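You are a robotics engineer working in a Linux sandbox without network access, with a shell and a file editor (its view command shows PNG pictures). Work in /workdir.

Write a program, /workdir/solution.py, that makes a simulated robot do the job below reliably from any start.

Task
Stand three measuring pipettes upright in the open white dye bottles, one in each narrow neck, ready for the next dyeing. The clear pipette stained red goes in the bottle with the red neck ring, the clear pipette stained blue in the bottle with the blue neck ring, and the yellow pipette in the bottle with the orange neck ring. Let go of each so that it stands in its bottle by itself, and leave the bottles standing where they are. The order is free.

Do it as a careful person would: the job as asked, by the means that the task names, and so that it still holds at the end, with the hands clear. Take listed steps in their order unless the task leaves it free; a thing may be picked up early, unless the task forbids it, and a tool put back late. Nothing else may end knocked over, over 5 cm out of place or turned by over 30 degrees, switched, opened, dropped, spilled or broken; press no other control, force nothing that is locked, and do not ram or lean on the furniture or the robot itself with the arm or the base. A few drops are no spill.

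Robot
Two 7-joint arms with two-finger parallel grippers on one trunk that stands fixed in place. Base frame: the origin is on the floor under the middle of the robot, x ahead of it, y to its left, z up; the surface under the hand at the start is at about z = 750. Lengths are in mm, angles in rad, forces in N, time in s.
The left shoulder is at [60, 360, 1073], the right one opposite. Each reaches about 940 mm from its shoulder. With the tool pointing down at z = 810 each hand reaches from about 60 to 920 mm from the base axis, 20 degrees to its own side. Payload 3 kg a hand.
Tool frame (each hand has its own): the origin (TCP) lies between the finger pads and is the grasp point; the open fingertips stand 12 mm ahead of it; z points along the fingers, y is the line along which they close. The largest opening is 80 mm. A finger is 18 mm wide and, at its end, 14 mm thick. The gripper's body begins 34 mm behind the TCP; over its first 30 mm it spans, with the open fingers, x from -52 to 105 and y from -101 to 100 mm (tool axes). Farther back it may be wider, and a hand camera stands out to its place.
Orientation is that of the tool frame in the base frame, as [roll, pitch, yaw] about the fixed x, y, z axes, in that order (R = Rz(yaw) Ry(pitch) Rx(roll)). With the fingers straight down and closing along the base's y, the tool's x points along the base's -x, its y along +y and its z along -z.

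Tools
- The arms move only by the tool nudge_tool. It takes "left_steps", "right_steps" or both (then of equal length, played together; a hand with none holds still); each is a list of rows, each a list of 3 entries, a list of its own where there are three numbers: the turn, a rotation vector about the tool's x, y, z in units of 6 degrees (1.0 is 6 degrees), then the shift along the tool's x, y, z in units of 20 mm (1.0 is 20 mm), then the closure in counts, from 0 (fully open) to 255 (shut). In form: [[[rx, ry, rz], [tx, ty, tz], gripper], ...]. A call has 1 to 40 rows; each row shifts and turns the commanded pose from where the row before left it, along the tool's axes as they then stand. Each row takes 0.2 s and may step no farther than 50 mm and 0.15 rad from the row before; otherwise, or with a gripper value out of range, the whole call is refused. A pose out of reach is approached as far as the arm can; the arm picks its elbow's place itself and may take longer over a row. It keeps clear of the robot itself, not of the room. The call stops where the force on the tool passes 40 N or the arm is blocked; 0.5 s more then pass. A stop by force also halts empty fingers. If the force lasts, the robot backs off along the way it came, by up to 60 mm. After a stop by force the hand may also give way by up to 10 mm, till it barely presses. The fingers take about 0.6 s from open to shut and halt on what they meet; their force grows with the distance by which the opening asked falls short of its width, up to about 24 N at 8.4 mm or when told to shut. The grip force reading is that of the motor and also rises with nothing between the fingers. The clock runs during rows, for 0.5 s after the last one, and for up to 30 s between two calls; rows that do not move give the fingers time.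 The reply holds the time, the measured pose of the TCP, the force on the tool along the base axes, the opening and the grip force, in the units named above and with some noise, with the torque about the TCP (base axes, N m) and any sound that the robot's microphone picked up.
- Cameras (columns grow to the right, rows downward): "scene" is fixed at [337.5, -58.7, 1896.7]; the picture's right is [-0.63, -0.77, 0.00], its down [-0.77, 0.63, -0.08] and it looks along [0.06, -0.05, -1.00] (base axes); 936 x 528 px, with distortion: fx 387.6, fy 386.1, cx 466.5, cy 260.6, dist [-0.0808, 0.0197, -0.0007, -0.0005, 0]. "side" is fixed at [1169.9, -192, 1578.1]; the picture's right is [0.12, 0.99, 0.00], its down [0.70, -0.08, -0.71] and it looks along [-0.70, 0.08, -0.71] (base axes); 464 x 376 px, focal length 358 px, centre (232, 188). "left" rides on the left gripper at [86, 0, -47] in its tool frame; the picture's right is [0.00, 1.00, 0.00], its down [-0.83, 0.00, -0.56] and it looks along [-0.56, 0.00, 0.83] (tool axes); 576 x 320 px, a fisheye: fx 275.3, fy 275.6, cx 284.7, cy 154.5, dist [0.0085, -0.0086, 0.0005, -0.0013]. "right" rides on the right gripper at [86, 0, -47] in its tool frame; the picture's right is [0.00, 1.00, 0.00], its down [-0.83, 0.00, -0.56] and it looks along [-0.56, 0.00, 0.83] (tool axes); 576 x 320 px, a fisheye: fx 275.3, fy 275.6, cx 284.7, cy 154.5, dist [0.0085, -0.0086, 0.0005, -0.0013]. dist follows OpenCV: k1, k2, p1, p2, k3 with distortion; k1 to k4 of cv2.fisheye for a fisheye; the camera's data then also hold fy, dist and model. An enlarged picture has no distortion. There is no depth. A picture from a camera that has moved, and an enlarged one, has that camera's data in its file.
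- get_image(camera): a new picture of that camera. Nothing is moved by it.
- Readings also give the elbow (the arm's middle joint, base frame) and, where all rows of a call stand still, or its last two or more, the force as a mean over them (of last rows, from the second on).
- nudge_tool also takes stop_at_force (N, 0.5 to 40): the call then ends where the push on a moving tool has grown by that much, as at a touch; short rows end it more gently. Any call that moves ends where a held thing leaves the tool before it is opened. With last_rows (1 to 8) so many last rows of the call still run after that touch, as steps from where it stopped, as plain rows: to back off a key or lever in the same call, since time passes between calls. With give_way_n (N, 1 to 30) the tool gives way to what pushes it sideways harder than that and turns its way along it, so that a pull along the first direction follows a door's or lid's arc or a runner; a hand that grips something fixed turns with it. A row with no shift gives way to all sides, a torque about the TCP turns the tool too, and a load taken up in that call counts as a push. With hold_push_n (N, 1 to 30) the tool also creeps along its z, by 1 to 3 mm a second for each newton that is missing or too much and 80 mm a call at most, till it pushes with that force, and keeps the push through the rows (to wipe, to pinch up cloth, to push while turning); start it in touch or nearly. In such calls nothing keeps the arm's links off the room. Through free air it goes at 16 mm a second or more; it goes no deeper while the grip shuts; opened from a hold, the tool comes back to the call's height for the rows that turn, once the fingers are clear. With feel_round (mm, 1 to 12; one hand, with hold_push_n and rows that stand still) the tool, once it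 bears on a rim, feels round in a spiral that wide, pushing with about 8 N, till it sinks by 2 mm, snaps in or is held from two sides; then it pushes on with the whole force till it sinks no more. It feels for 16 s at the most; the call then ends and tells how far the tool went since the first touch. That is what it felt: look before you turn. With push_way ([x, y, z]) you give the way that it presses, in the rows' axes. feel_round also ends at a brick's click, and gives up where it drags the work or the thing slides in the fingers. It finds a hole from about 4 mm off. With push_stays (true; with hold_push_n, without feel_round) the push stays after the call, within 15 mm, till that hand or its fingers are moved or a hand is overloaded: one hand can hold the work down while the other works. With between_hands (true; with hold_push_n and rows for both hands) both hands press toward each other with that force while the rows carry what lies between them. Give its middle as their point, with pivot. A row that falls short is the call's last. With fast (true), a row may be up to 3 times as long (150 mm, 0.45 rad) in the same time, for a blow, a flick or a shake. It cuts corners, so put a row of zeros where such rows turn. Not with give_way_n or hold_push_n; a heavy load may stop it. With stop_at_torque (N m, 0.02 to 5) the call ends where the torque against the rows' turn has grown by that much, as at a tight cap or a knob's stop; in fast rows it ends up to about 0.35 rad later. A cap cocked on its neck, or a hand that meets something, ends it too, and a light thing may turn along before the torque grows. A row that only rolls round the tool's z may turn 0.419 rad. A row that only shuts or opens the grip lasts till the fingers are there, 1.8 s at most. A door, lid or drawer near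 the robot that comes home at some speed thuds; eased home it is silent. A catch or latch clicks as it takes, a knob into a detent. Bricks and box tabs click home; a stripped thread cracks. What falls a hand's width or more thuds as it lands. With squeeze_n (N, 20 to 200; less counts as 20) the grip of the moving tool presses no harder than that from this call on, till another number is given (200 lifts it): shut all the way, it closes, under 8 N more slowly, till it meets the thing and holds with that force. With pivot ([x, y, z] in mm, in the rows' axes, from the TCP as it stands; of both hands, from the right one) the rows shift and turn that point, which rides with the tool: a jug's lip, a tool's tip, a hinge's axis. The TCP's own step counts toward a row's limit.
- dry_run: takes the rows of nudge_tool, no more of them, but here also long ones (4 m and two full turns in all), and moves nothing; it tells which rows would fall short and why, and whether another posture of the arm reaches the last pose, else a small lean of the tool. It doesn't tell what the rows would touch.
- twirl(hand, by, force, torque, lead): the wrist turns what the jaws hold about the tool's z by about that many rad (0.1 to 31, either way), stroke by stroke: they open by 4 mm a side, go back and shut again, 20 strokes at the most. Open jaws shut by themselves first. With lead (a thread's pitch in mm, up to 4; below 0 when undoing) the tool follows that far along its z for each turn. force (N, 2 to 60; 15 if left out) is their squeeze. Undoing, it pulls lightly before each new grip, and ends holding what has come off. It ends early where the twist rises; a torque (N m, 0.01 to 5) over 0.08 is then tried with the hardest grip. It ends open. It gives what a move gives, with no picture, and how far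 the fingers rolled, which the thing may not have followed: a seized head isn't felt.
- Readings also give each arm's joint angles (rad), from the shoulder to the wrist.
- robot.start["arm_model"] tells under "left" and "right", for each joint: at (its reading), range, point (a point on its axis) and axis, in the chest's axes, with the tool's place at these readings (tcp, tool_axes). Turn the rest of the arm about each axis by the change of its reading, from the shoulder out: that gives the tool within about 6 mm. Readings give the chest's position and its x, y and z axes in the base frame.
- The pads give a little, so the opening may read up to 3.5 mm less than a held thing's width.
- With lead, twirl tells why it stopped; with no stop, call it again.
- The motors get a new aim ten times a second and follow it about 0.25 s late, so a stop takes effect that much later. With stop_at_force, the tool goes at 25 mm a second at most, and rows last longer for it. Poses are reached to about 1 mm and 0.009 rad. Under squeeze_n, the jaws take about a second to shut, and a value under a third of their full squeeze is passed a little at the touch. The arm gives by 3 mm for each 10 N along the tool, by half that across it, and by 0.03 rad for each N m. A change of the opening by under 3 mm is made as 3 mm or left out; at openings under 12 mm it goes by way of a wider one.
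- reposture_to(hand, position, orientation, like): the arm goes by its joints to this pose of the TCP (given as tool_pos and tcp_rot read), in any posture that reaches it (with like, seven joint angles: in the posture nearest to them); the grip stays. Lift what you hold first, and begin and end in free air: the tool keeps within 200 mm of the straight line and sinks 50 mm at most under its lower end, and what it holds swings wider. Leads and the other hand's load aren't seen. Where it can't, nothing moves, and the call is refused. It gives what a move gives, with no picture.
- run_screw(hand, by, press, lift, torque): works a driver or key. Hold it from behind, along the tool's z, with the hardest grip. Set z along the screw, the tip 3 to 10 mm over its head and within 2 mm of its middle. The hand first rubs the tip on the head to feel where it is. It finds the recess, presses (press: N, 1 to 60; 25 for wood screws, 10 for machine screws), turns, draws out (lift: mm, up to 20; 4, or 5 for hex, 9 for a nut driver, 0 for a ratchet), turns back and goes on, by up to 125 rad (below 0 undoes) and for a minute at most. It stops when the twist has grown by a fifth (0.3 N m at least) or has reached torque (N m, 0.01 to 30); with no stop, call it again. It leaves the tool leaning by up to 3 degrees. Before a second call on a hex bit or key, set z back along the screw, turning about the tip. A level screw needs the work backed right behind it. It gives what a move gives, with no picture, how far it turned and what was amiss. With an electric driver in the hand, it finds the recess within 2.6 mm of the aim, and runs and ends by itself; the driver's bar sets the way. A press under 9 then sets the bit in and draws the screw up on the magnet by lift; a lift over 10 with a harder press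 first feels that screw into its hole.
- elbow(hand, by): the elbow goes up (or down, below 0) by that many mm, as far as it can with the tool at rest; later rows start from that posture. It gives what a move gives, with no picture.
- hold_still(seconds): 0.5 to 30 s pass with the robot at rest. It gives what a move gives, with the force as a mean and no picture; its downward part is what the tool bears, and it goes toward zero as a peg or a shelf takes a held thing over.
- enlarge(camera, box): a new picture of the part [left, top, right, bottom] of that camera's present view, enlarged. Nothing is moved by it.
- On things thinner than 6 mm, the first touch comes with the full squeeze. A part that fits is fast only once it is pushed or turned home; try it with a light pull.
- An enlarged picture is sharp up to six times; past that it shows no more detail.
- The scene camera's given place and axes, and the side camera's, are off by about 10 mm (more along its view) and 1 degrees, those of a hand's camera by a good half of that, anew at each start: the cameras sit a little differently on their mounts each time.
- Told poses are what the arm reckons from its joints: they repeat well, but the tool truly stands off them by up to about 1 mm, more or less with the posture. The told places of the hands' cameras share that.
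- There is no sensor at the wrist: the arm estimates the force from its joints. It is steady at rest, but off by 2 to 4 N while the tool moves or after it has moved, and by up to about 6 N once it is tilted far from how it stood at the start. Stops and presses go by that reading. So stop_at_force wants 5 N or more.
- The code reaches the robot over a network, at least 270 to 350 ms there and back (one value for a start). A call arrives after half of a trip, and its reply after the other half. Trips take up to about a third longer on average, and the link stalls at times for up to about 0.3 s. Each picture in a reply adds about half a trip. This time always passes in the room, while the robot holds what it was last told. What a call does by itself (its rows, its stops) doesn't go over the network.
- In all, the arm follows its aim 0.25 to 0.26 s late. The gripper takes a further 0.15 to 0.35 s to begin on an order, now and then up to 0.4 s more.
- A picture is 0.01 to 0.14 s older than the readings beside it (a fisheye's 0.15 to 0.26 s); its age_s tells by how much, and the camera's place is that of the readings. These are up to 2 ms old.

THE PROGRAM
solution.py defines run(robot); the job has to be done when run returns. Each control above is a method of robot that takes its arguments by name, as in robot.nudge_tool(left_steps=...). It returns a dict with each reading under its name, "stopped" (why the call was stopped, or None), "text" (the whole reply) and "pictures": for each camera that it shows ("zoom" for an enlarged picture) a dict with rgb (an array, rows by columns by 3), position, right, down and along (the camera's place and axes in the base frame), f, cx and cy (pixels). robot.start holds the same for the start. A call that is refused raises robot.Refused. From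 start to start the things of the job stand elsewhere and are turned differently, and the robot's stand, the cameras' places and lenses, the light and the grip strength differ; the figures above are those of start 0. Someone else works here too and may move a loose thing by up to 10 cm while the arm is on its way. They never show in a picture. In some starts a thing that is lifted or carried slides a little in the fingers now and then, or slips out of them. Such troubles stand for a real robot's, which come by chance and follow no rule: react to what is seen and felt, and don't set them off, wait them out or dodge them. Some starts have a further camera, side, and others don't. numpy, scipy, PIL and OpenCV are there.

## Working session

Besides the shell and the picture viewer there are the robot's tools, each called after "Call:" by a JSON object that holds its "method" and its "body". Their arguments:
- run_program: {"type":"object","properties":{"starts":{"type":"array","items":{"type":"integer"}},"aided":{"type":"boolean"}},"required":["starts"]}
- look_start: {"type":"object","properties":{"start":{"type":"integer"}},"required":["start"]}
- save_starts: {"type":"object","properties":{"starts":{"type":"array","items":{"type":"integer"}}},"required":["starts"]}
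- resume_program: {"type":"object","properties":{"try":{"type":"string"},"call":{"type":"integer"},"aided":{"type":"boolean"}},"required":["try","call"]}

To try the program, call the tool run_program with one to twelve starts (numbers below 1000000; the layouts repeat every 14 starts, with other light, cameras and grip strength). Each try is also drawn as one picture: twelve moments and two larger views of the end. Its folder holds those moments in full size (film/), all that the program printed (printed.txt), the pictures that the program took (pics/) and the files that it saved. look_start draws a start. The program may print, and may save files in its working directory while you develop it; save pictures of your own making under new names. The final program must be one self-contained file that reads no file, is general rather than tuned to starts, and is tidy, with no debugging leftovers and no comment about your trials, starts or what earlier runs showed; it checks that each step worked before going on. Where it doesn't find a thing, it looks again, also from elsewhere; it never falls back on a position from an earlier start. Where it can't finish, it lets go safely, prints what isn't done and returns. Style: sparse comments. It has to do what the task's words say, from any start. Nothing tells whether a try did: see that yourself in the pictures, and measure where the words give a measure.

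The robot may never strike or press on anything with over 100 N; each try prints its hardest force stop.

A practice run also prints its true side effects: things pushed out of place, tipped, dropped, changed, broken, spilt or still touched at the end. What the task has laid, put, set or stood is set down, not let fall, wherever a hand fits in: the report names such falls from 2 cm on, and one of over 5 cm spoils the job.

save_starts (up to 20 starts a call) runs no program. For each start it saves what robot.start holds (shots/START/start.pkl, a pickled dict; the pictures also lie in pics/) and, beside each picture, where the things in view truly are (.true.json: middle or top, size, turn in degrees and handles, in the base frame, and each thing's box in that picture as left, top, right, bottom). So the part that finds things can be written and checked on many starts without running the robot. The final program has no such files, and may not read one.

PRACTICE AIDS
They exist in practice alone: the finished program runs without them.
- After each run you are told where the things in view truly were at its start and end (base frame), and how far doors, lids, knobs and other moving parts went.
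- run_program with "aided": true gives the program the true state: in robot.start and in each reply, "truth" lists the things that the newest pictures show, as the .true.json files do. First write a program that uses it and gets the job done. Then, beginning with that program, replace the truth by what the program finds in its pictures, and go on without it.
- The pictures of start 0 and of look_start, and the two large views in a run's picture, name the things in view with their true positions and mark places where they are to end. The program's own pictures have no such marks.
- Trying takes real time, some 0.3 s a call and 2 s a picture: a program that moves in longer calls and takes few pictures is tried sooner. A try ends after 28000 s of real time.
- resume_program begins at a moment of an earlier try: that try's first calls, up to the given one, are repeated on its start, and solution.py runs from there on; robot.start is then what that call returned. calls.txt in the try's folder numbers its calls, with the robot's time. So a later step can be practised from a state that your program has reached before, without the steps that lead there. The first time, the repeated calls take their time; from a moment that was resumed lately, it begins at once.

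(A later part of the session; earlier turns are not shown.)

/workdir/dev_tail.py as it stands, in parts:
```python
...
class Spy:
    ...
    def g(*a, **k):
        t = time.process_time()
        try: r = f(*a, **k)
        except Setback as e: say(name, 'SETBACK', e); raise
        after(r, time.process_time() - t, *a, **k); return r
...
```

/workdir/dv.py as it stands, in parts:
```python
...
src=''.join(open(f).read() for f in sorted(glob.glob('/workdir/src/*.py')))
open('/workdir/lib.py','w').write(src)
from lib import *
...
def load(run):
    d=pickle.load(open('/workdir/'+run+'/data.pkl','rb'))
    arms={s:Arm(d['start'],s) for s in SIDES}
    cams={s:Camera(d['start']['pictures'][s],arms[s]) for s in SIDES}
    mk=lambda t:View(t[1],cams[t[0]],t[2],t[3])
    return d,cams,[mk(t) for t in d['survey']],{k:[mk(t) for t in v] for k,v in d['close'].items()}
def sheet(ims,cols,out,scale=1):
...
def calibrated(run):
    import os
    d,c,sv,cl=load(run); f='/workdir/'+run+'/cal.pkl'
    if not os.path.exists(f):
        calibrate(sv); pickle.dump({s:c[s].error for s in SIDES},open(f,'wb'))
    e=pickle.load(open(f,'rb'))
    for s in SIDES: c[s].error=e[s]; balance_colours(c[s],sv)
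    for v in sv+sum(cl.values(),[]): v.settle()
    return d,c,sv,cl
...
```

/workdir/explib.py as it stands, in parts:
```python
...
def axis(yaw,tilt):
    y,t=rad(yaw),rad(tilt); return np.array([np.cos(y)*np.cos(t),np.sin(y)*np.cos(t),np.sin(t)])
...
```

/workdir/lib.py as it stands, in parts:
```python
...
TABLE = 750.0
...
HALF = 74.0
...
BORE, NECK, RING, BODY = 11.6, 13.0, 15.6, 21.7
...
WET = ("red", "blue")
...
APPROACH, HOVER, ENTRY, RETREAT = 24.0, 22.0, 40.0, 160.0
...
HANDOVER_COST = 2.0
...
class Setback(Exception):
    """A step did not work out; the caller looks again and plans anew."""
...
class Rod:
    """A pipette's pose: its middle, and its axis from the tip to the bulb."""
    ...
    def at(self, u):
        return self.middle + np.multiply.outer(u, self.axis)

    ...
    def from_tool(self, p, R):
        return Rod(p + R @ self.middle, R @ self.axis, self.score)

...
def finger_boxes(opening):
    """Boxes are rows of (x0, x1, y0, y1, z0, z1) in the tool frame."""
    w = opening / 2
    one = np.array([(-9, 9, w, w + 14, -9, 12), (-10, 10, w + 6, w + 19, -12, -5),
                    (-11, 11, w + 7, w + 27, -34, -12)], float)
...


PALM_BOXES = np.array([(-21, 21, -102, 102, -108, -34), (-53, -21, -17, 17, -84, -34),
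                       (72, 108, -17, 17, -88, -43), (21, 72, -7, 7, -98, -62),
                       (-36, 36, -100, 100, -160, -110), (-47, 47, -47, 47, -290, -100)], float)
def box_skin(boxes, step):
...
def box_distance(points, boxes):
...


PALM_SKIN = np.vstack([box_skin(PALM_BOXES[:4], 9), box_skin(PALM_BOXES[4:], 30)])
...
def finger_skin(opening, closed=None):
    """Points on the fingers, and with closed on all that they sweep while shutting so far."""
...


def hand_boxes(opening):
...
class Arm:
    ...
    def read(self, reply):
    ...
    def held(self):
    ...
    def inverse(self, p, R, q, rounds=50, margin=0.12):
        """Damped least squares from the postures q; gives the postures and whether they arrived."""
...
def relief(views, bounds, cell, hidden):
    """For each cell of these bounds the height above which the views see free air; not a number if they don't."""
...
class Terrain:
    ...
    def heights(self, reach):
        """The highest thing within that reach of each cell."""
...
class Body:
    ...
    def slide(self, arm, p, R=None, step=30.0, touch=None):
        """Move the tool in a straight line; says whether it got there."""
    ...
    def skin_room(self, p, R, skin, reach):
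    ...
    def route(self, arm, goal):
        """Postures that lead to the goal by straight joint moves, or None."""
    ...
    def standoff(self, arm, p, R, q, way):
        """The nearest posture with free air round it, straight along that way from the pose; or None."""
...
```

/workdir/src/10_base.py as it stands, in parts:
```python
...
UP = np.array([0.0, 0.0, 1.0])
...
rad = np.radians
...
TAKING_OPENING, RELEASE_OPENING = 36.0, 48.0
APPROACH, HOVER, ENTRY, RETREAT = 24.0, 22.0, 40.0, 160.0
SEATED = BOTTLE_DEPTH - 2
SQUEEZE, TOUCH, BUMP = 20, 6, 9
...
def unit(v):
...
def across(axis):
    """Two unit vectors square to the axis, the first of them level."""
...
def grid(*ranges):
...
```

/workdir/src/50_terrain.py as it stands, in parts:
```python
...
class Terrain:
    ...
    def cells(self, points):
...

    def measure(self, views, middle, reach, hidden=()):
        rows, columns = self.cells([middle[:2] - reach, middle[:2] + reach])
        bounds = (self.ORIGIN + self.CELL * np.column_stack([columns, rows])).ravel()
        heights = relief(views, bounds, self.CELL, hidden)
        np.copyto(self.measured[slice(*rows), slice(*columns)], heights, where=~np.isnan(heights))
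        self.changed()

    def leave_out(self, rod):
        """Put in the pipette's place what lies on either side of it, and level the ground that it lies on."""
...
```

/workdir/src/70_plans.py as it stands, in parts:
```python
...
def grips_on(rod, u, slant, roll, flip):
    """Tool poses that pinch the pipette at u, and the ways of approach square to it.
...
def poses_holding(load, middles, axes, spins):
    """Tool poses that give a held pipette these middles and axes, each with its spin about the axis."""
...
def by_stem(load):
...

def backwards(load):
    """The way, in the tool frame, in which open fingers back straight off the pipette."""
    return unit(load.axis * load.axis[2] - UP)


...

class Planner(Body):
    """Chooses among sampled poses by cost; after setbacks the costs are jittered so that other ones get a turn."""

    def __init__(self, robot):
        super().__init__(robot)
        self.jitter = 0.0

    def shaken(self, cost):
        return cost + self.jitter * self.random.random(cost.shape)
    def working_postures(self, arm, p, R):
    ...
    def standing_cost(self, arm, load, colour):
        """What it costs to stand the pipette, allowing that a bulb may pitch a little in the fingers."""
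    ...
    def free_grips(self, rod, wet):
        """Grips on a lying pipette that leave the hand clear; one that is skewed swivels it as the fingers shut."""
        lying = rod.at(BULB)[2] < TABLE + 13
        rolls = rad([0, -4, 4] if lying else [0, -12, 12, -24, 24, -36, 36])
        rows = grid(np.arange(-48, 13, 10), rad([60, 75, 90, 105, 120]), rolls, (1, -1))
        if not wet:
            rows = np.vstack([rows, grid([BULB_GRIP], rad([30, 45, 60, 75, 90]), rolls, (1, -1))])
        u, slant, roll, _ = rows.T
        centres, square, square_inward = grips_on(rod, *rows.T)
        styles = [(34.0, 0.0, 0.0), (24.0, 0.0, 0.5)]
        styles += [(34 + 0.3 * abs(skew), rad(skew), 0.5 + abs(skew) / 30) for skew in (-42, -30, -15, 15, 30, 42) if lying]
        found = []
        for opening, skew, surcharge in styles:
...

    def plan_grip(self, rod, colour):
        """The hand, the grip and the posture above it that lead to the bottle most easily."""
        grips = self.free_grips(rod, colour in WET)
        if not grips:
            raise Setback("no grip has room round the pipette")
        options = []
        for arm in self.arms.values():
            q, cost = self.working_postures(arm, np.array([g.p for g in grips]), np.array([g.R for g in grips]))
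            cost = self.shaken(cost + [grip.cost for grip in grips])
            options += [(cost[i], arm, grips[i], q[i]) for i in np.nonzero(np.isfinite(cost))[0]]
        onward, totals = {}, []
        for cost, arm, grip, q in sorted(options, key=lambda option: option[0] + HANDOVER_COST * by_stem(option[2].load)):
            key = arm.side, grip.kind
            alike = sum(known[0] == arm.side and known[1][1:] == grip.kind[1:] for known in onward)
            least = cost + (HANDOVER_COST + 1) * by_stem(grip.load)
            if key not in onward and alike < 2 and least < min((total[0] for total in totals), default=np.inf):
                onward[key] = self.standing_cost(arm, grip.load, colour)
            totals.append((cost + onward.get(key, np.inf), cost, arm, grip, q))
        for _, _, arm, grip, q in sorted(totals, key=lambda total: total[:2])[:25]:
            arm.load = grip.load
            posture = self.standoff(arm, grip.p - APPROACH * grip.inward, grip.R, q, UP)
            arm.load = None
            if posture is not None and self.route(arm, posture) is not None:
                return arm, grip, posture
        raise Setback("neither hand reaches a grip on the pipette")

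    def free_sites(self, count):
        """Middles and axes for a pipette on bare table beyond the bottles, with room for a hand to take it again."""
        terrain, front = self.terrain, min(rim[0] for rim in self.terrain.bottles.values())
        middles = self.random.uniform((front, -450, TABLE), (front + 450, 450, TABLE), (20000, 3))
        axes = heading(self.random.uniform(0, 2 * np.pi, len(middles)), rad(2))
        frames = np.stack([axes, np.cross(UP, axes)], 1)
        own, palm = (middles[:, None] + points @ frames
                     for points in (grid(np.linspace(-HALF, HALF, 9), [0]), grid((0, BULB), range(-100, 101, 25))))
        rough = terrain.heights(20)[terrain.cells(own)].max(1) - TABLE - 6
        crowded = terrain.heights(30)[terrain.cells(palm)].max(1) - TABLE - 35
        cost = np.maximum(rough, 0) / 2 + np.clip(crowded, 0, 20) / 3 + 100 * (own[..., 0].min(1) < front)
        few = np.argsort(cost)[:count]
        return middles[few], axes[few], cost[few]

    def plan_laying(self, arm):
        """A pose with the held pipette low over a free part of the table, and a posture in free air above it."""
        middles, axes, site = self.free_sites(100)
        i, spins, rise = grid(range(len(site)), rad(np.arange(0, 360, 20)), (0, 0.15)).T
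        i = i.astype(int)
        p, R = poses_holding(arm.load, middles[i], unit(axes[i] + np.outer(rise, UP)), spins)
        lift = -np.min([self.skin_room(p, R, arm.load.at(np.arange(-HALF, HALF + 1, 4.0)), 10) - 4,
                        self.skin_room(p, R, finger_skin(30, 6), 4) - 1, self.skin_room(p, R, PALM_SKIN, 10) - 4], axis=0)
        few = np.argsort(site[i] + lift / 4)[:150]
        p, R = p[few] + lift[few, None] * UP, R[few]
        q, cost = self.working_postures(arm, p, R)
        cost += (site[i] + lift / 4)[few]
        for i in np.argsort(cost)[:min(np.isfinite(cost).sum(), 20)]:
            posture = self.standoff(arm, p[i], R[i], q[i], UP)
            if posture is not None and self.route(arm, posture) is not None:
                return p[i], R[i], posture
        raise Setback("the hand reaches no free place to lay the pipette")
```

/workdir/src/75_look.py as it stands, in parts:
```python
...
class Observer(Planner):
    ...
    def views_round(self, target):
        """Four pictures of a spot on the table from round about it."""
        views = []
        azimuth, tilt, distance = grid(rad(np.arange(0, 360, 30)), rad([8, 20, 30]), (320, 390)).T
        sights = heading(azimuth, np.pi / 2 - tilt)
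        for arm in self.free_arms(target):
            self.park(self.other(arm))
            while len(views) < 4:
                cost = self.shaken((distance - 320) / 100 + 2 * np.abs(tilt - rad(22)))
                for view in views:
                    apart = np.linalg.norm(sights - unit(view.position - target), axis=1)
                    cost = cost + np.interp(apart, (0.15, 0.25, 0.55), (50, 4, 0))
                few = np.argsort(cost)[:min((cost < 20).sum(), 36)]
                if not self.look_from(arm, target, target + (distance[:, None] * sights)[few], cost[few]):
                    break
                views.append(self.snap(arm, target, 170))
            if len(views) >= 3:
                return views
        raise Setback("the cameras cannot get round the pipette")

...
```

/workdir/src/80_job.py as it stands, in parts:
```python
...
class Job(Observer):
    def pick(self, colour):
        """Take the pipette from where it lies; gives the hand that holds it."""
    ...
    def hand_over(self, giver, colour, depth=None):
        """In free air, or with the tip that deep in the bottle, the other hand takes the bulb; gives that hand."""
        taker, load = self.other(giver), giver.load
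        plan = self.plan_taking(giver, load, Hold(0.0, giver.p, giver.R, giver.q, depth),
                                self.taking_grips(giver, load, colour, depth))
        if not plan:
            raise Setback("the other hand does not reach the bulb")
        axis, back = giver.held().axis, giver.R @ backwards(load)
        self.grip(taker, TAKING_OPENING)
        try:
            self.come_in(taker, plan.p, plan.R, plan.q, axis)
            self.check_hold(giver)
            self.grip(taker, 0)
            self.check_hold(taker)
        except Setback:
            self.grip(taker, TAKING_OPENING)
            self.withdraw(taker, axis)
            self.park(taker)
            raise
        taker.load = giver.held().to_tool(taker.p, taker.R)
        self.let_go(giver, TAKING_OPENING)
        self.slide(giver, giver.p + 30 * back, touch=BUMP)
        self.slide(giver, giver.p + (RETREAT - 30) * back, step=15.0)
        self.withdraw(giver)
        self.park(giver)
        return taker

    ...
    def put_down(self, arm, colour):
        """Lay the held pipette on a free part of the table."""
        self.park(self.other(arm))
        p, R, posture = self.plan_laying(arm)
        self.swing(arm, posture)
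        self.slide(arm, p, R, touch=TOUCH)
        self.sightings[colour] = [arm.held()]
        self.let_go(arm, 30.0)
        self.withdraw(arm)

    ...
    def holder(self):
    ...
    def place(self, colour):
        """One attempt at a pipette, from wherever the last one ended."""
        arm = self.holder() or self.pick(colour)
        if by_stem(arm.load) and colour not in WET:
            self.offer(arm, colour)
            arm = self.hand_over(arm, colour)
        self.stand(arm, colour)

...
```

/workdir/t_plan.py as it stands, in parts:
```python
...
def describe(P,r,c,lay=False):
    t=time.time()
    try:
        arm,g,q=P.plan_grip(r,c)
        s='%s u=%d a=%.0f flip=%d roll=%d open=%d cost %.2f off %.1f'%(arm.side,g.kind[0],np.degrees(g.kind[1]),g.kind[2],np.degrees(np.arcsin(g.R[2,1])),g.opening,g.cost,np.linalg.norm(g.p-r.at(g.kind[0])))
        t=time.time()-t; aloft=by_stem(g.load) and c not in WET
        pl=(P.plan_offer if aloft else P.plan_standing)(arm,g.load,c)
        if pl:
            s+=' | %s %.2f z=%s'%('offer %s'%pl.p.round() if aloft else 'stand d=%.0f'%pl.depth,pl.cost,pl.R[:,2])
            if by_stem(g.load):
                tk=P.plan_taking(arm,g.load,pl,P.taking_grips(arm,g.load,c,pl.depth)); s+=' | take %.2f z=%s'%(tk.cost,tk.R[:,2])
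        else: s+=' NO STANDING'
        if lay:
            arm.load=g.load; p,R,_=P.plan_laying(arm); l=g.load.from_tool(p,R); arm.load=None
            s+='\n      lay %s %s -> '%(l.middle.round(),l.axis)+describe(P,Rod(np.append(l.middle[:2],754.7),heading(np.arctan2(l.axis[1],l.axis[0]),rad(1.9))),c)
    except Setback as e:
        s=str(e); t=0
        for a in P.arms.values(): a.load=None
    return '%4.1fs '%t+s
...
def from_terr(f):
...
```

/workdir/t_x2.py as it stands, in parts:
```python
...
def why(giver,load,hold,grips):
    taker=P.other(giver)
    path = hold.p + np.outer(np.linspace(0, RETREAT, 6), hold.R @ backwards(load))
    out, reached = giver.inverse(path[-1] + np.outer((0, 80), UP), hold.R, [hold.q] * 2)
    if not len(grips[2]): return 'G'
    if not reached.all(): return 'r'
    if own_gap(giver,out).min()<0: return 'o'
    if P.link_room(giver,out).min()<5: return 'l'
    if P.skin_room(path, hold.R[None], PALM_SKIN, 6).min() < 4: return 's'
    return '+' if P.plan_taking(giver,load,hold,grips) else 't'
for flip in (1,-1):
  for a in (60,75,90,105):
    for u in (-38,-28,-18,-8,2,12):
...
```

```bash
paste /tmp/a /tmp/b | awk -F'\t' '{printf "%-52s %s\n",$1,$2}'
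```

```text
1 60 -38 14 rs.+++++rrr 3.3 d19                      1 60 -38 14 .rrlls++ttr 3.9 d19
1 60 -28 4 rs.s+++++rrr 3.3 d29                      1 60 -28 4 rlr.rrlls++ttrrrssl... 3.9 d29
1 60 -18 0 .GG.GGGGGGGGGG...                         1 60 -18 0 GGG.GGGGGGGGGGGGGGG... 
1 60 -8 0 .GGGGGGGGGGGGG.......                      1 60 -8 0 GGG.GGGGGGGGGGGGGGG... 
1 60 2 0 .GGGGGGGGGGGGG.......                       1 60 2 0 GGG.GGGGGGGGGGGGGGG... 
1 60 12 0 .GGGGGGGGGGGGG.......                      1 60 12 0 GGG.GGGGGGGGGGGGGGG... 
1 75 -38 33 l..ssssssrr.                             1 75 -38 33 rlllsssrr 
1 75 -28 33 l..ssssssrr.                             1 75 -28 33 rlllsssrr 
1 75 -18 8 l..ssssssrr.                              1 75 -18 8 rlllsssrr 
1 75 -8 4 l..s+++++rr. 1.6 d40                       1 75 -8 4 rllls++rr 2.7 d40
1 75 2 4 l..s+++++rr...... 1.5 d40                   1 75 2 4 rllls++rrrrrrrsl 2.5 d40
1 75 12 4 l..s+++++rr....... 1.7 d40                 1 75 12 4 rllls++rrrrrrrsl 2.2 d40
1 90 -38 35 r                                        1 90 -38 35 rrllrr 
1 90 -28 33 r                                        1 90 -28 33 rrlllrr 
1 90 -18 33 l.r                                      1 90 -18 33 rrlllss+rr 3.4 d23
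1 90 -8 30 l.r                                       1 90 -8 30 rrlllss+rr 2.6 d33
1 90 2 18 l..s+++++rr. 3.7 d22                       1 90 2 18 rrlllss+rr 1.9 d40
1 90 12 12 l..s+++++rr... 2.9 d32                    1 90 12 12 rrllls++rr 1.5 d40
1 105 -38 36                                         1 105 -38 36  
1 105 -28 36                                         1 105 -28 36  
1 105 -18 35                                         1 105 -18 35  
1 105 -8 35                                          1 105 -8 35  
1 105 2 35                                           1 105 2 35  
1 105 12 28                                          1 105 12 28  
-1 60 -38 0 GGGG.GGGGGGGG                            -1 60 -38 0 GG.GGGGGGGG 
-1 60 -28 0 GGGG.GGGGGGGG                            -1 60 -28 0 GGGGGGGGGGGGGGG.GGGGGGGG 
-1 60 -18 0 GG..GGGG.GGGGGGGG                        -1 60 -18 0 GGGGGGGGGGGGGGG.GGGGGGGG 
-1 60 -8 0 GG....GGGGGGGGGGGGGGG                     -1 60 -8 0 GGGGGGGGGGGGGGG.GGGGGGGG 
-1 60 2 0 GG....GGGGGGGGGGGGGGGGGG                   -1 60 2 0 GGGGGGGGGGGGGGG.GGGGGGGG 
-1 60 12 0 GG....GGGGGGGGGGGGGGGGGG                  -1 60 12 0 GGGGGGGGGGGGGGG.GGGGGGGG 
-1 75 -38 3 r.l..ssss++r 4.4 d21                     -1 75 -38 3 rrrllls++ 4.0 d21
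-1 75 -28 2 r.l..ssss++r 3.9 d31                     -1 75 -28 2 rrrllls++ 3.4 d31
-1 75 -18 0 G.G..GGGGGGG                             -1 75 -18 0 GGGGGGGGG 
-1 75 -8 2 r.l..s+++++r 3.0 d40                      -1 75 -8 2 rrrllls++ 2.8 d40
-1 75 2 1 r....l.l..s+++++r 2.7 d40                  -1 75 2 1 rrrrrrsslrllls++ 2.5 d40
-1 75 12 1 r.....rl.l..++++++r 3.1 d40               -1 75 12 1 rrrrrrsslrllls++ 2.8 d40
-1 90 -38 16 +sr 3.6 d23                             -1 90 -38 16 rrrrlllsl+ 3.8 d23
-1 90 -28 16 ++sr 3.0 d33                            -1 90 -28 16 rrrrlllsl+ 3.4 d33
-1 90 -18 13 l.+++sr 2.8 d40                         -1 90 -18 13 rrrrllls++ 2.9 d40
-1 90 -8 10 l.+++sr 2.8 d40                          -1 90 -8 10 rrrrllls++ 2.7 d40
-1 90 2 10 r.l..s+++++r 2.3 d40                      -1 90 2 10 rrrrllls++ 2.2 d40
-1 90 12 10 r...l..s+++++r 2.0 d40                   -1 90 12 10 rrrrllls++ 1.9 d40
-1 105 -38 35                                        -1 105 -38 35  
-1 105 -28 28                                        -1 105 -28 28  
-1 105 -18 28 s                                      -1 105 -18 28 r 
-1 105 -8 24 s                                       -1 105 -8 24 rrrlllls 
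-1 105 2 15 s                                        -1 105 2 15 rrrlllsls 
-1 105 12 13 +s+ 3.9 d17                             -1 105 12 13 rrrlllsls 
```

```bash
cd /workdir; python - <<'E'
def sub(p,old,new):
    s=open(p).read(); assert s.count(old)==1,(p,old,s.count(old)); open(p,'w').write(s.replace(old,new))
P='src/70_plans.py'
s=open(P).read()
a=s.index('def backwards(load):'); b=s.index('class Planner')
s=s[:a]+'''def way_out(load):
    """Places in the tool frame along which the open hand leaves the pipette: straight back, then slanting up."""
    return RETREAT @ np.array([unit(load.axis * load.axis[2] - UP), load.axis])


def second_grips(load):
    """Where the other hand can take a held pipette by its bulb: poses in the holder's tool frame, and costs."""
    rolls = rad(np.arange(0, 360, 30))
    u, slant, roll, flip = np.vstack([grid((58, 66), [0], rolls, [1]), grid([60], [rad(40)], rolls, (1, -1))]).T
    level, upper = across(load.axis)
    p, R, _ = grips_on(load, u, slant, np.arctan2(level[1], upper[1]) + roll, flip)
    skin = np.vstack([box_skin(PALM_BOXES, 24), box_skin(finger_boxes(TAKING_OPENING), 11), box_skin(finger_boxes(6), 11)])
    boxes = np.vstack([hand_boxes(TAKING_OPENING), finger_boxes(6)])
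    gaps = np.min([box_distance(place(p - shift, R, skin), boxes).min(1) - np.linalg.norm(shift) / 20
                   for shift in (-40 * load.axis, *way_out(load))], axis=0)
    cost = 0.5 * np.abs(np.sin(roll)) + 0.3 * slant + 0.04 * (u - 58) + 0.1 * np.maximum(16 - gaps, 0)
    return p[gaps > 6], R[gaps > 6], cost[gaps > 6]


'''+s[b:]
open(P,'w').write(s)
sub(P,'''        path = hold.p + np.outer(np.linspace(0, RETREAT, 6), hold.R @ backwards(load))
        out, reached = giver.inverse(path[-1] + np.outer((0, 80), UP), hold.R, [hold.q] * 2)
''','''        path = hold.p + way_out(load) @ hold.R.T
        out, reached = giver.inverse(path[[2, -1]], hold.R, [hold.q] * 2)
''')
sub(P,"rad([60, 75, 90, 105, 120]), rolls","rad([60, 68, 76, 90, 105, 120]), rolls")
sub('src/10_base.py','APPROACH, HOVER, ENTRY, RETREAT = 24.0, 22.0, 40.0, 160.0\n','APPROACH, HOVER, ENTRY = 24.0, 22.0, 40.0\nRETREAT = np.array([(0, 0), (25, 0), (50, 0), (85, 30), (120, 60), (155, 90)])\n')
J='src/80_job.py'
sub(J,"axis, back = giver.held().axis, giver.R @ backwards(load)","axis, path = giver.held().axis, giver.p + way_out(load) @ giver.R.T")
sub(J,'''        self.slide(giver, giver.p + 30 * back, touch=BUMP)
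        self.slide(giver, giver.p + (RETREAT - 30) * back, step=15.0)
''','''        self.slide(giver, path[2], touch=BUMP)
        self.slide(giver, path[-1], step=15.0)
''')
L='src/75_look.py'
sub(L,'"""Four pictures of a spot on the table from round about it."""','"""Pictures of a spot on the table from round about it."""')
sub(L,'while len(views) < 4:','while len(views) < 6:')
sub('t_x2.py',"""    path = hold.p + np.outer(np.linspace(0, RETREAT, 6), hold.R @ backwards(load))
    out, reached = giver.inverse(path[-1] + np.outer((0, 80), UP), hold.R, [hold.q] * 2)
""","""    path = hold.p + way_out(load) @ hold.R.T
    out, reached = giver.inverse(path[[2,-1]], hold.R, [hold.q] * 2)
""")
sub('t_x2.py','(60,75,90,105)','(60,68,76,90)')
E
export OMP_NUM_THREADS=1 OPENBLAS_NUM_THREADS=1; time python t_x2.py runs/018_start32/terr_083.pkl red right > /tmp/a & python t_x2.py runs/018_start32/terr_132.pkl blue right > /tmp/b; wait; paste /tmp/a /tmp/b | awk -F'\t' '{printf "%-48s %s\n",$1,$2}' | sed 's/G\+/G/g'
```

```text
1 60 -38 37 o+.+++++rrr 3.3 d19                  
1 60 -28 14 o+.s+++++rrr 2.9 d29                 
1 60 -18 2 .ot.ss+++++rrr... 3.0 d39             
1 60 -8 0 .G.......                  
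1 60 2 0 .G.......                   
1 60 12 0 .G.......                  
1 68 -38 45 s..s+++++rr. 2.9 d20                 
1 68 -28 28 s..s+++++rr. 2.2 d30                 
1 68 -18 10 rs..s+++++rr. 1.9 d40                
1 68 -8 4 rs..s+++++rr.... 2.0 d40               
1 68 2 3 rs..s+++++rr....... 2.2 d40             
1 68 12 3 rs..s+++++rr....... 2.5 d40            
1 76 -38 45 s..ss++++rr. 3.3 d21                 
1 76 -28 45 s..ss++++rr. 2.6 d31                 
1 76 -18 24 s..ss++++rr. 1.9 d40                 
1 76 -8 14 s..s+++++rr. 1.6 d40                  
1 76 2 9 s..s+++++rr...... 1.4 d40               
1 76 12 4 s..s+++++rr....... 1.6 d40             
1 90 -38 47 r                                    
1 90 -28 45 r                                    
1 90 -18 45 l.r                                  
1 90 -8 45 l.r                                   
1 90 2 30 l..s+++++rr. 3.7 d22                   
1 90 12 24 l..s+++++rr... 2.9 d32                
-1 60 -38 0 G.G                        
-1 60 -28 0 G.G                        
-1 60 -18 0 G..G.G                    
-1 60 -8 0 G....G                 
-1 60 2 0 G....G               
-1 60 12 0 G....G              
-1 68 -38 0 G.G..G                         
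-1 68 -28 0 G.G..G                         
-1 68 -18 0 G.G..G                        
-1 68 -8 0 G..G..G                      
-1 68 2 0 G.....G..G                   
-1 68 12 0 G......G..G                
-1 76 -38 4 r.s..ss++++r 3.9 d21                 
-1 76 -28 2 r.s..ss++++r 3.9 d31                 
-1 76 -18 0 G.G..G                         
-1 76 -8 2 r.s..s+++++r 3.2 d40                  
-1 76 2 1 r....l.s..s+++++r 2.9 d40              
-1 76 12 1 r.....rl.s..++++++r 2.9 d40           
-1 90 -38 28 +sr 3.6 d23                         
-1 90 -28 22 ++sr 3.0 d33                        
-1 90 -18 19 l.+++sr 2.7 d40                     
-1 90 -8 13 l.+++sr 2.9 d40                      
-1 90 2 10 r.l..s+++++r 2.4 d40                  
-1 90 12 10 r...l..s+++++r 2.1 d40               Traceback (most recent call last):
  File "/workdir/t_x2.py", line 2, in <module>
    P,r,c=from_terr(sys.argv[1]); c=sys.argv[2]; arm=P.arms[sys.argv[3]]
          ~~~~~~~~~^^^^^^^^^^^^^
  File "/workdir/t_plan.py", line 43, in from_terr
    d0=pickle.load(open('runs/009_start5/data.pkl','rb')); P=Planner(Fake(d0['start'])); parked(P)
                                                             ^^^^^^^
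NameError: name 'Planner' is not defined

real	0m37.841s
user	0m33.479s
sys	0m4.296s
```

```bash
cd /workdir; python - <<'E'
s=open('dv.py').read()
s=s.replace("open('/workdir/lib.py','w').write(src)","import os\nif open('/workdir/lib.py').read()!=src: open('/workdir/lib.tmp%d'%os.getpid(),'w').write(src); os.replace('/workdir/lib.tmp%d'%os.getpid(),'/workdir/lib.py')")
open('dv.py','w').write(s)
E
export OMP_NUM_THREADS=1 OPENBLAS_NUM_THREADS=1; python t_x2.py runs/018_start32/terr_132.pkl blue right | sed 's/G\+/G/g' | grep -v "^-1 6\|^1 60" > /tmp/b & python t_x.py runs/018_start38/terr_070.pkl runs/018_start30/terr_084.pkl | grep -v "'l inf', 'r inf'"; wait; cat /tmp/b
```

```text
runs/018_start38/terr_070.pkl 56
   (-18, 60, 1) 5 0.55 ['l inf', 'r 1.2 st 4.7']
   (-8, 60, -1) 3 1.26 ['l inf', 'r 0.8 st inf']
   (-8, 60, 1) 4 0.80 ['l inf', 'r 0.8 st inf']
runs/018_start30/terr_084.pkl 7
   (-38, 60, 1) 1 1.18 ['l inf', 'r 1.0 st 5.2']
   (-8, 60, -1) 2 1.49 ['l 0.4 st inf', 'r 0.5 st inf']
   (-8, 60, 1) 2 1.49 ['l 0.6 st inf', 'r 0.5 st inf']
   (-8, 68, -1) 1 1.59 ['l 1.2 st inf', 'r 0.9 st inf']
   (-8, 68, 1) 1 1.59 ['l 1.4 st inf', 'r 0.9 st 3.6']
1 68 -38 45 rrss+++++r 3.3 d20
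1 68 -28 28 rrss+++++r 2.6 d30
1 68 -18 10 rrss++++trrsl 2.3 d40
1 68 -8 4 rrss++tttrrrrrssl 2.3 d40
1 68 2 3 rrss++tttrrrrrssl 2.4 d40
1 68 12 3 rrss++++trrrrrsss 2.7 d40
1 76 -38 45 rlllsssrr 
1 76 -28 45 rlllsssrr 
1 76 -18 24 rlllsssrr 
1 76 -8 14 rlll+++rr 1.6 d40
1 76 2 9 rsss+++rrrtl 1.4 d40
1 76 12 4 rss++++rrrrrrrtl 1.6 d40
1 90 -38 47 rrllrr 
1 90 -28 45 rrlllrr 
1 90 -18 45 rrlll+++rr 3.4 d23
1 90 -8 45 rrlll+++rr 2.6 d33
1 90 2 30 rrlll+++rr 1.9 d40
1 90 12 24 rrlll+++rr 1.5 d40
-1 76 -38 4 rrrlll+++ 3.7 d21
-1 76 -28 2 rrrlll+++ 3.3 d31
-1 76 -18 0 G 
-1 76 -8 2 rrrlll+++ 2.9 d40
-1 76 2 1 rrrtlrsss+++ 2.7 d40
-1 76 12 1 rrrrrrstlrss++++ 2.6 d40
-1 90 -38 28 rrrrlll+++ 3.4 d23
-1 90 -28 22 rrrrlll+++ 3.0 d33
-1 90 -18 19 rrrrlll+++ 2.8 d40
-1 90 -8 13 rrrrlll+++ 2.5 d40
-1 90 2 10 rrrrlll+++ 2.0 d40
-1 90 12 10 rrrrlll+++ 1.8 d40
```

```bash
cd /workdir; python - <<'E'
def sub(p,old,new):
    s=open(p).read(); assert s.count(old)==1,(p,old,s.count(old)); open(p,'w').write(s.replace(old,new))
P='src/70_plans.py'
sub(P,'''    skin = np.vstack([box_skin(PALM_BOXES, 24), box_skin(finger_boxes(TAKING_OPENING), 11), box_skin(finger_boxes(6), 11)])
    boxes = np.vstack([hand_boxes(TAKING_OPENING), finger_boxes(6)])
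    gaps = np.min([box_distance(place(p - shift, R, skin), boxes).min(1) - np.linalg.norm(shift) / 20
                   for shift in (-40 * load.axis, *way_out(load))], axis=0)
''','''    gaps = np.min([hands_gap(p - shift, R) - np.linalg.norm(shift) / 20
                   for shift in (-40 * load.axis, *way_out(load))], axis=0)
''')
sub(P,'''def second_grips(load):''','''def hands_gap(p, R):
    """The gap between one hand and the other at these poses in its tool frame, with the fingers open or shut."""
    fingers = np.vstack([finger_boxes(TAKING_OPENING), finger_boxes(6)])
    skin, boxes = np.vstack([box_skin(PALM_BOXES, 45), box_skin(fingers, 14)]), np.vstack([PALM_BOXES, fingers])
    return np.minimum(box_distance(place(p, R, skin), boxes), box_distance((skin - p[:, None]) @ R, boxes)).min(1)


def second_grips(load):''')
s=open(P).read()
a=s.index('    def plan_grip('); b=s.index('    def free_sites')
s=s[:a]+'''    def rank_grips(self, rod, colour):
        """Rows of (cost up to the bottle, own cost, hand, grip, posture), the cheapest first."""
        grips, options = self.free_grips(rod, colour in WET), []
        for arm in self.arms.values() if grips else ():
            q, cost = self.working_postures(arm, np.array([g.p for g in grips]), np.array([g.R for g in grips]))
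            cost = self.shaken(cost + [grip.cost for grip in grips])
            options += [(cost[i], arm, grips[i], q[i]) for i in np.nonzero(np.isfinite(cost))[0]]
        onward, rows = {}, []
        for cost, arm, grip, q in sorted(options, key=lambda option: option[0] + HANDOVER_COST * by_stem(option[2].load)):
            key = arm.side, grip.kind
            alike = sum(known[0] == arm.side and known[1][1:] == grip.kind[1:] and onward[known] < np.inf for known in onward)
            least = cost + (HANDOVER_COST + 1) * by_stem(grip.load)
            if key not in onward and alike < 2 and least < min((row[0] for row in rows), default=np.inf):
                onward[key] = self.standing_cost(arm, grip.load, colour)
            rows.append((cost + onward.get(key, np.inf), cost, arm, grip, q))
        return sorted(rows, key=lambda row: row[:2])

    def plan_grip(self, rod, colour):
        """The hand, the grip and the posture above it that lead to the bottle most easily."""
        for _, _, arm, grip, q in self.rank_grips(rod, colour)[:25]:
            arm.load = grip.load
            posture = self.standoff(arm, grip.p - APPROACH * grip.inward, grip.R, q, UP)
            arm.load = None
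            if posture is not None and self.route(arm, posture) is not None:
                return arm, grip, posture
        raise Setback("neither hand finds room for a grip on the pipette")

'''+s[b:]
a=s.index('    def plan_laying(')
s=s[:a]+'''    def layings(self, arm):
        """Poses with the held pipette low over free sites, each with a posture in free air above it."""
        middles, axes, site_cost = self.free_sites(100)
        site, spins, rise = grid(range(len(middles)), rad(np.arange(0, 360, 20)), (0, 0.15)).T
        site = site.astype(int)
        p, R = poses_holding(arm.load, middles[site], unit(axes[site] + np.outer(rise, UP)), spins)
        lift = -np.min([self.skin_room(p, R, arm.load.at(np.arange(-HALF, HALF + 1, 4.0)), 10) - 4,
                        self.skin_room(p, R, finger_skin(30, 6), 4) - 1, self.skin_room(p, R, PALM_SKIN, 10) - 4], axis=0)
        few = np.argsort(site_cost[site] + lift / 4)[:200]
        site, lift, p, R = site[few], lift[few], p[few] + lift[few, None] * UP, R[few]
        q, cost = self.working_postures(arm, p, R)
        cost += site_cost[site] + lift / 4
        while np.isfinite(cost).any():
            i = cost.argmin()
            cost[site == site[i]] = np.inf
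            posture = self.standoff(arm, p[i], R[i], q[i], UP)
            if posture is not None and self.route(arm, posture) is not None:
                yield p[i], R[i], posture

    def plan_laying(self, arm, colour):
        """The best way to lay the held pipette down, if possible so that it can be taken on to its bottle."""
        options = list(itertools.islice(self.layings(arm), 8))
        if not options:
            raise Setback("the hand reaches no free place to lay the pipette")
        for p, R, posture in options:
            laid = arm.load.from_tool(p, R)
            laid = Rod(np.append(laid.middle[:2], TABLE + 6), laid.axis * [1, 1, 0])
            if any(np.isfinite(row[0]) for row in self.rank_grips(laid, colour)):
                return p, R, posture
        return options[0]
'''
open(P,'w').write(s)
J='src/80_job.py'
sub(J,'self.plan_laying(arm)','self.plan_laying(arm, colour)')
sub(J,'''        arm = self.holder() or self.pick(colour)
''','''        arm = self.holder() or self.pick(colour)
        if self.standing_cost(arm, arm.load, colour) == np.inf:
            self.put_down(arm, colour)
            arm = self.pick(colour)
''')
sub('t_plan.py','P.plan_laying(arm)','P.plan_laying(arm,c)')
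E
export OMP_NUM_THREADS=1 OPENBLAS_NUM_THREADS=1; time python t_plan.py lay runs/018_start38/terr_{070,095}.pkl runs/018_start30/terr_{031,084,131}.pkl runs/018_start32/terr_{031,083,132}.pkl
```

```text
018_start38/terr_070.pkl red  1.5s right u=-18 a=60 flip=1 roll=-11 open=24 cost 2.03 off 10.4 | stand d=39 2.64 z=[-0.61  0.61 -0.5 ] | take 2.01 z=[ 0. -0. -1.]
      lay [ 448. -207.  759.] [ 0.02 -1.    0.03] ->  9.1s right u=-8 a=76 flip=1 roll=3 open=34 cost 1.32 off 10.3 | stand d=40 1.33 z=[-0.69  0.69 -0.24] | take 0.72 z=[ 0.  0. -1.]
018_start38/terr_095.pkl blue  3.8s right u=-28 a=90 flip=-1 roll=23 open=34 cost 0.34 off 4.3 | stand d=33 3.00 z=[-0.87  0.5  -0.  ] | take 0.99 z=[ 0. -0. -1.]
      lay [ 451. -228.  762.] [ 0.01 -1.    0.03] ->  5.0s left u=2 a=76 flip=1 roll=3 open=34 cost 1.76 off 10.9 | stand d=40 1.38 z=[-0.84 -0.49 -0.24] | take 0.82 z=[-0. -0. -1.]
018_start30/terr_031.pkl yellow  3.5s left u=-28 a=120 flip=-1 roll=0 open=34 cost 1.95 off 11.7 | offer [459.  21. 990.] 1.61 z=[-0.64 -0.76  0.14] | take 1.04 z=[ 0.43 -0.03 -0.9 ]
      lay [632. -77. 769.] [-0.62 -0.79  0.03] ->  0.0s neither hand finds room for a grip on the pipette
018_start30/terr_084.pkl red  3.6s right u=-8 a=68 flip=1 roll=0 open=24 cost 1.59 off 10.9 | stand d=40 1.58 z=[-0.66  0.66 -0.37] | take 0.98 z=[ 0. -0. -1.]
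      lay [ 743. -199.  770.] [0.34 0.92 0.18] ->  0.0s neither hand finds room for a grip on the pipette
018_start30/terr_131.pkl blue  8.4s right u=-8 a=76 flip=1 roll=-11 open=24 cost 0.87 off 4.5 | stand d=40 1.66 z=[-0.69  0.69 -0.24] | take 1.00 z=[ 0. -0. -1.]
      lay [ 750. -202.  770.] [0.41 0.91 0.03] ->  0.0s neither hand finds room for a grip on the pipette
018_start32/terr_031.pkl yellow 10.2s left u=-8 a=120 flip=-1 roll=0 open=43 cost 2.48 off 10.8 | offer [ 458.   10. 1007.] 1.62 z=[-0.64 -0.76  0.14] | take 1.04 z=[ 0.43 -0.03 -0.9 ]
      lay [604. -81. 760.] [0.53 0.85 0.03] ->  0.0s neither hand finds room for a grip on the pipette
018_start32/terr_083.pkl red  7.9s right u=-28 a=60 flip=1 roll=0 open=34 cost 0.06 off 7.1 | stand d=29 2.88 z=[-0.61  0.61 -0.5 ] | take 1.47 z=[ 0. -0. -1.]
      lay [ 724. -209.  771.] [ 0.01 -0.98  0.18] ->  0.0s neither hand finds room for a grip on the pipette
018_start32/terr_132.pkl blue  8.0s right u=-8 a=76 flip=1 roll=-11 open=24 cost 0.91 off 6.3 | stand d=40 1.59 z=[-0.69  0.69 -0.24] | take 0.95 z=[-0.  0. -1.]
      lay [601. -79. 765.] [0.87 0.49 0.03] ->  0.0s neither hand finds room for a grip on the pipette
real	1m7.998s
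user	2m7.283s
sys	0m2.415s
```

```bash
cd /workdir; cat > t_x3.py <<'E'
from t_plan import *
ims=[]
for f in sys.argv[1:]:
    P,r,c=from_terr(f); T=P.terrain; H=T.heights(0)
    im=cv2.applyColorMap(np.clip((H-745)*2,0,255).astype(np.uint8),cv2.COLORMAP_TURBO)[...,::-1].copy()
    m,a,cost=P.free_sites(100); print(cost[[0,10,50,99]])
    for mm,aa in zip(m,a):
        e=[tuple(((mm+s*aa)[:2]-T.ORIGIN).astype(int)//2) for s in (-74,74)]; cv2.line(im,e[0],e[1],(255,255,255))
    ims.append(im[100:800,100:600])
sheet(ims,3,'v/a.png',1)
E
python t_x3.py runs/018_start30/terr_084.pkl runs/018_start32/terr_132.pkl runs/018_start38/terr_070.pkl
```

```text
[3.17 6.42 6.92 8.42]
[2.5  6.67 6.67 6.67]
[1.83 4.42 5.42 6.67]
```

View /workdir/v/a.png

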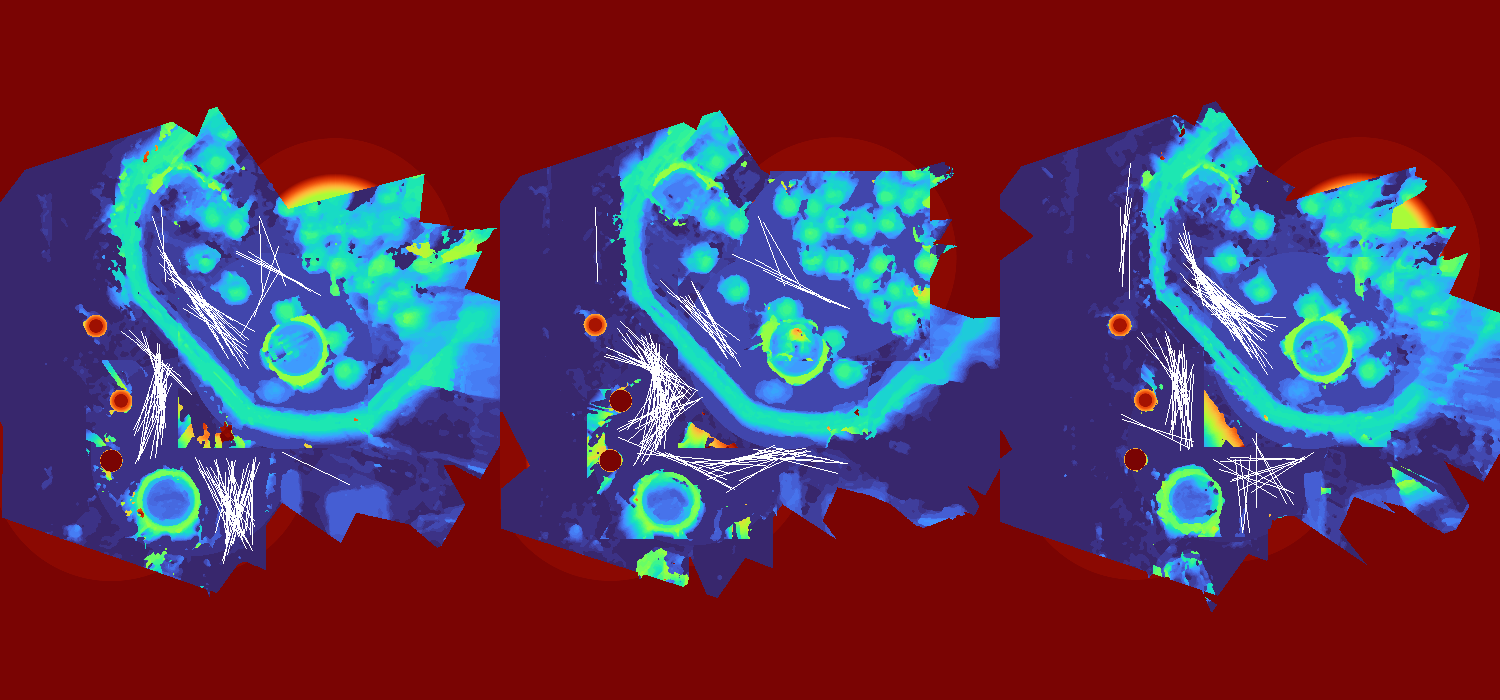

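```bash
cd /workdir; python - <<'E'
def sub(p,old,new):
    s=open(p).read(); assert s.count(old)==1,(p,old,s.count(old)); open(p,'w').write(s.replace(old,new))
sub('src/50_terrain.py','''    def measure(self, views, middle, reach, hidden=()):
        rows, columns = self.cells([middle[:2] - reach, middle[:2] + reach])
        bounds = (self.ORIGIN + self.CELL * np.column_stack([columns, rows])).ravel()
        heights = relief(views, bounds, self.CELL, hidden)
        np.copyto(self.measured[slice(*rows), slice(*columns)], heights, where=~np.isnan(heights))
''','''    def measure(self, views, middle, reach, hidden=()):
        """Take over new heights round the middle; farther out, where fewer views meet, they may only lower old ones."""
        rows, columns = self.cells([middle[:2] - reach, middle[:2] + reach])
        bounds = (self.ORIGIN + self.CELL * np.column_stack([columns, rows])).ravel()
        window, heights = (slice(*rows), slice(*columns)), relief(views, bounds, self.CELL, hidden)
        fresh = (np.hypot(self.x - middle[0], self.y - middle[1])[window] < 0.8 * reach) & ~np.isnan(heights)
        self.measured[window] = np.where(fresh, heights, np.fmin(heights, self.measured[window]))
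''')
sub('src/70_plans.py','front = self.terrain, min(rim[0] for rim in self.terrain.bottles.values())','front = self.terrain, min(rim[0] for rim in self.terrain.bottles.values()) - BODY')
E
./build.sh
```

```text
(no output)
```

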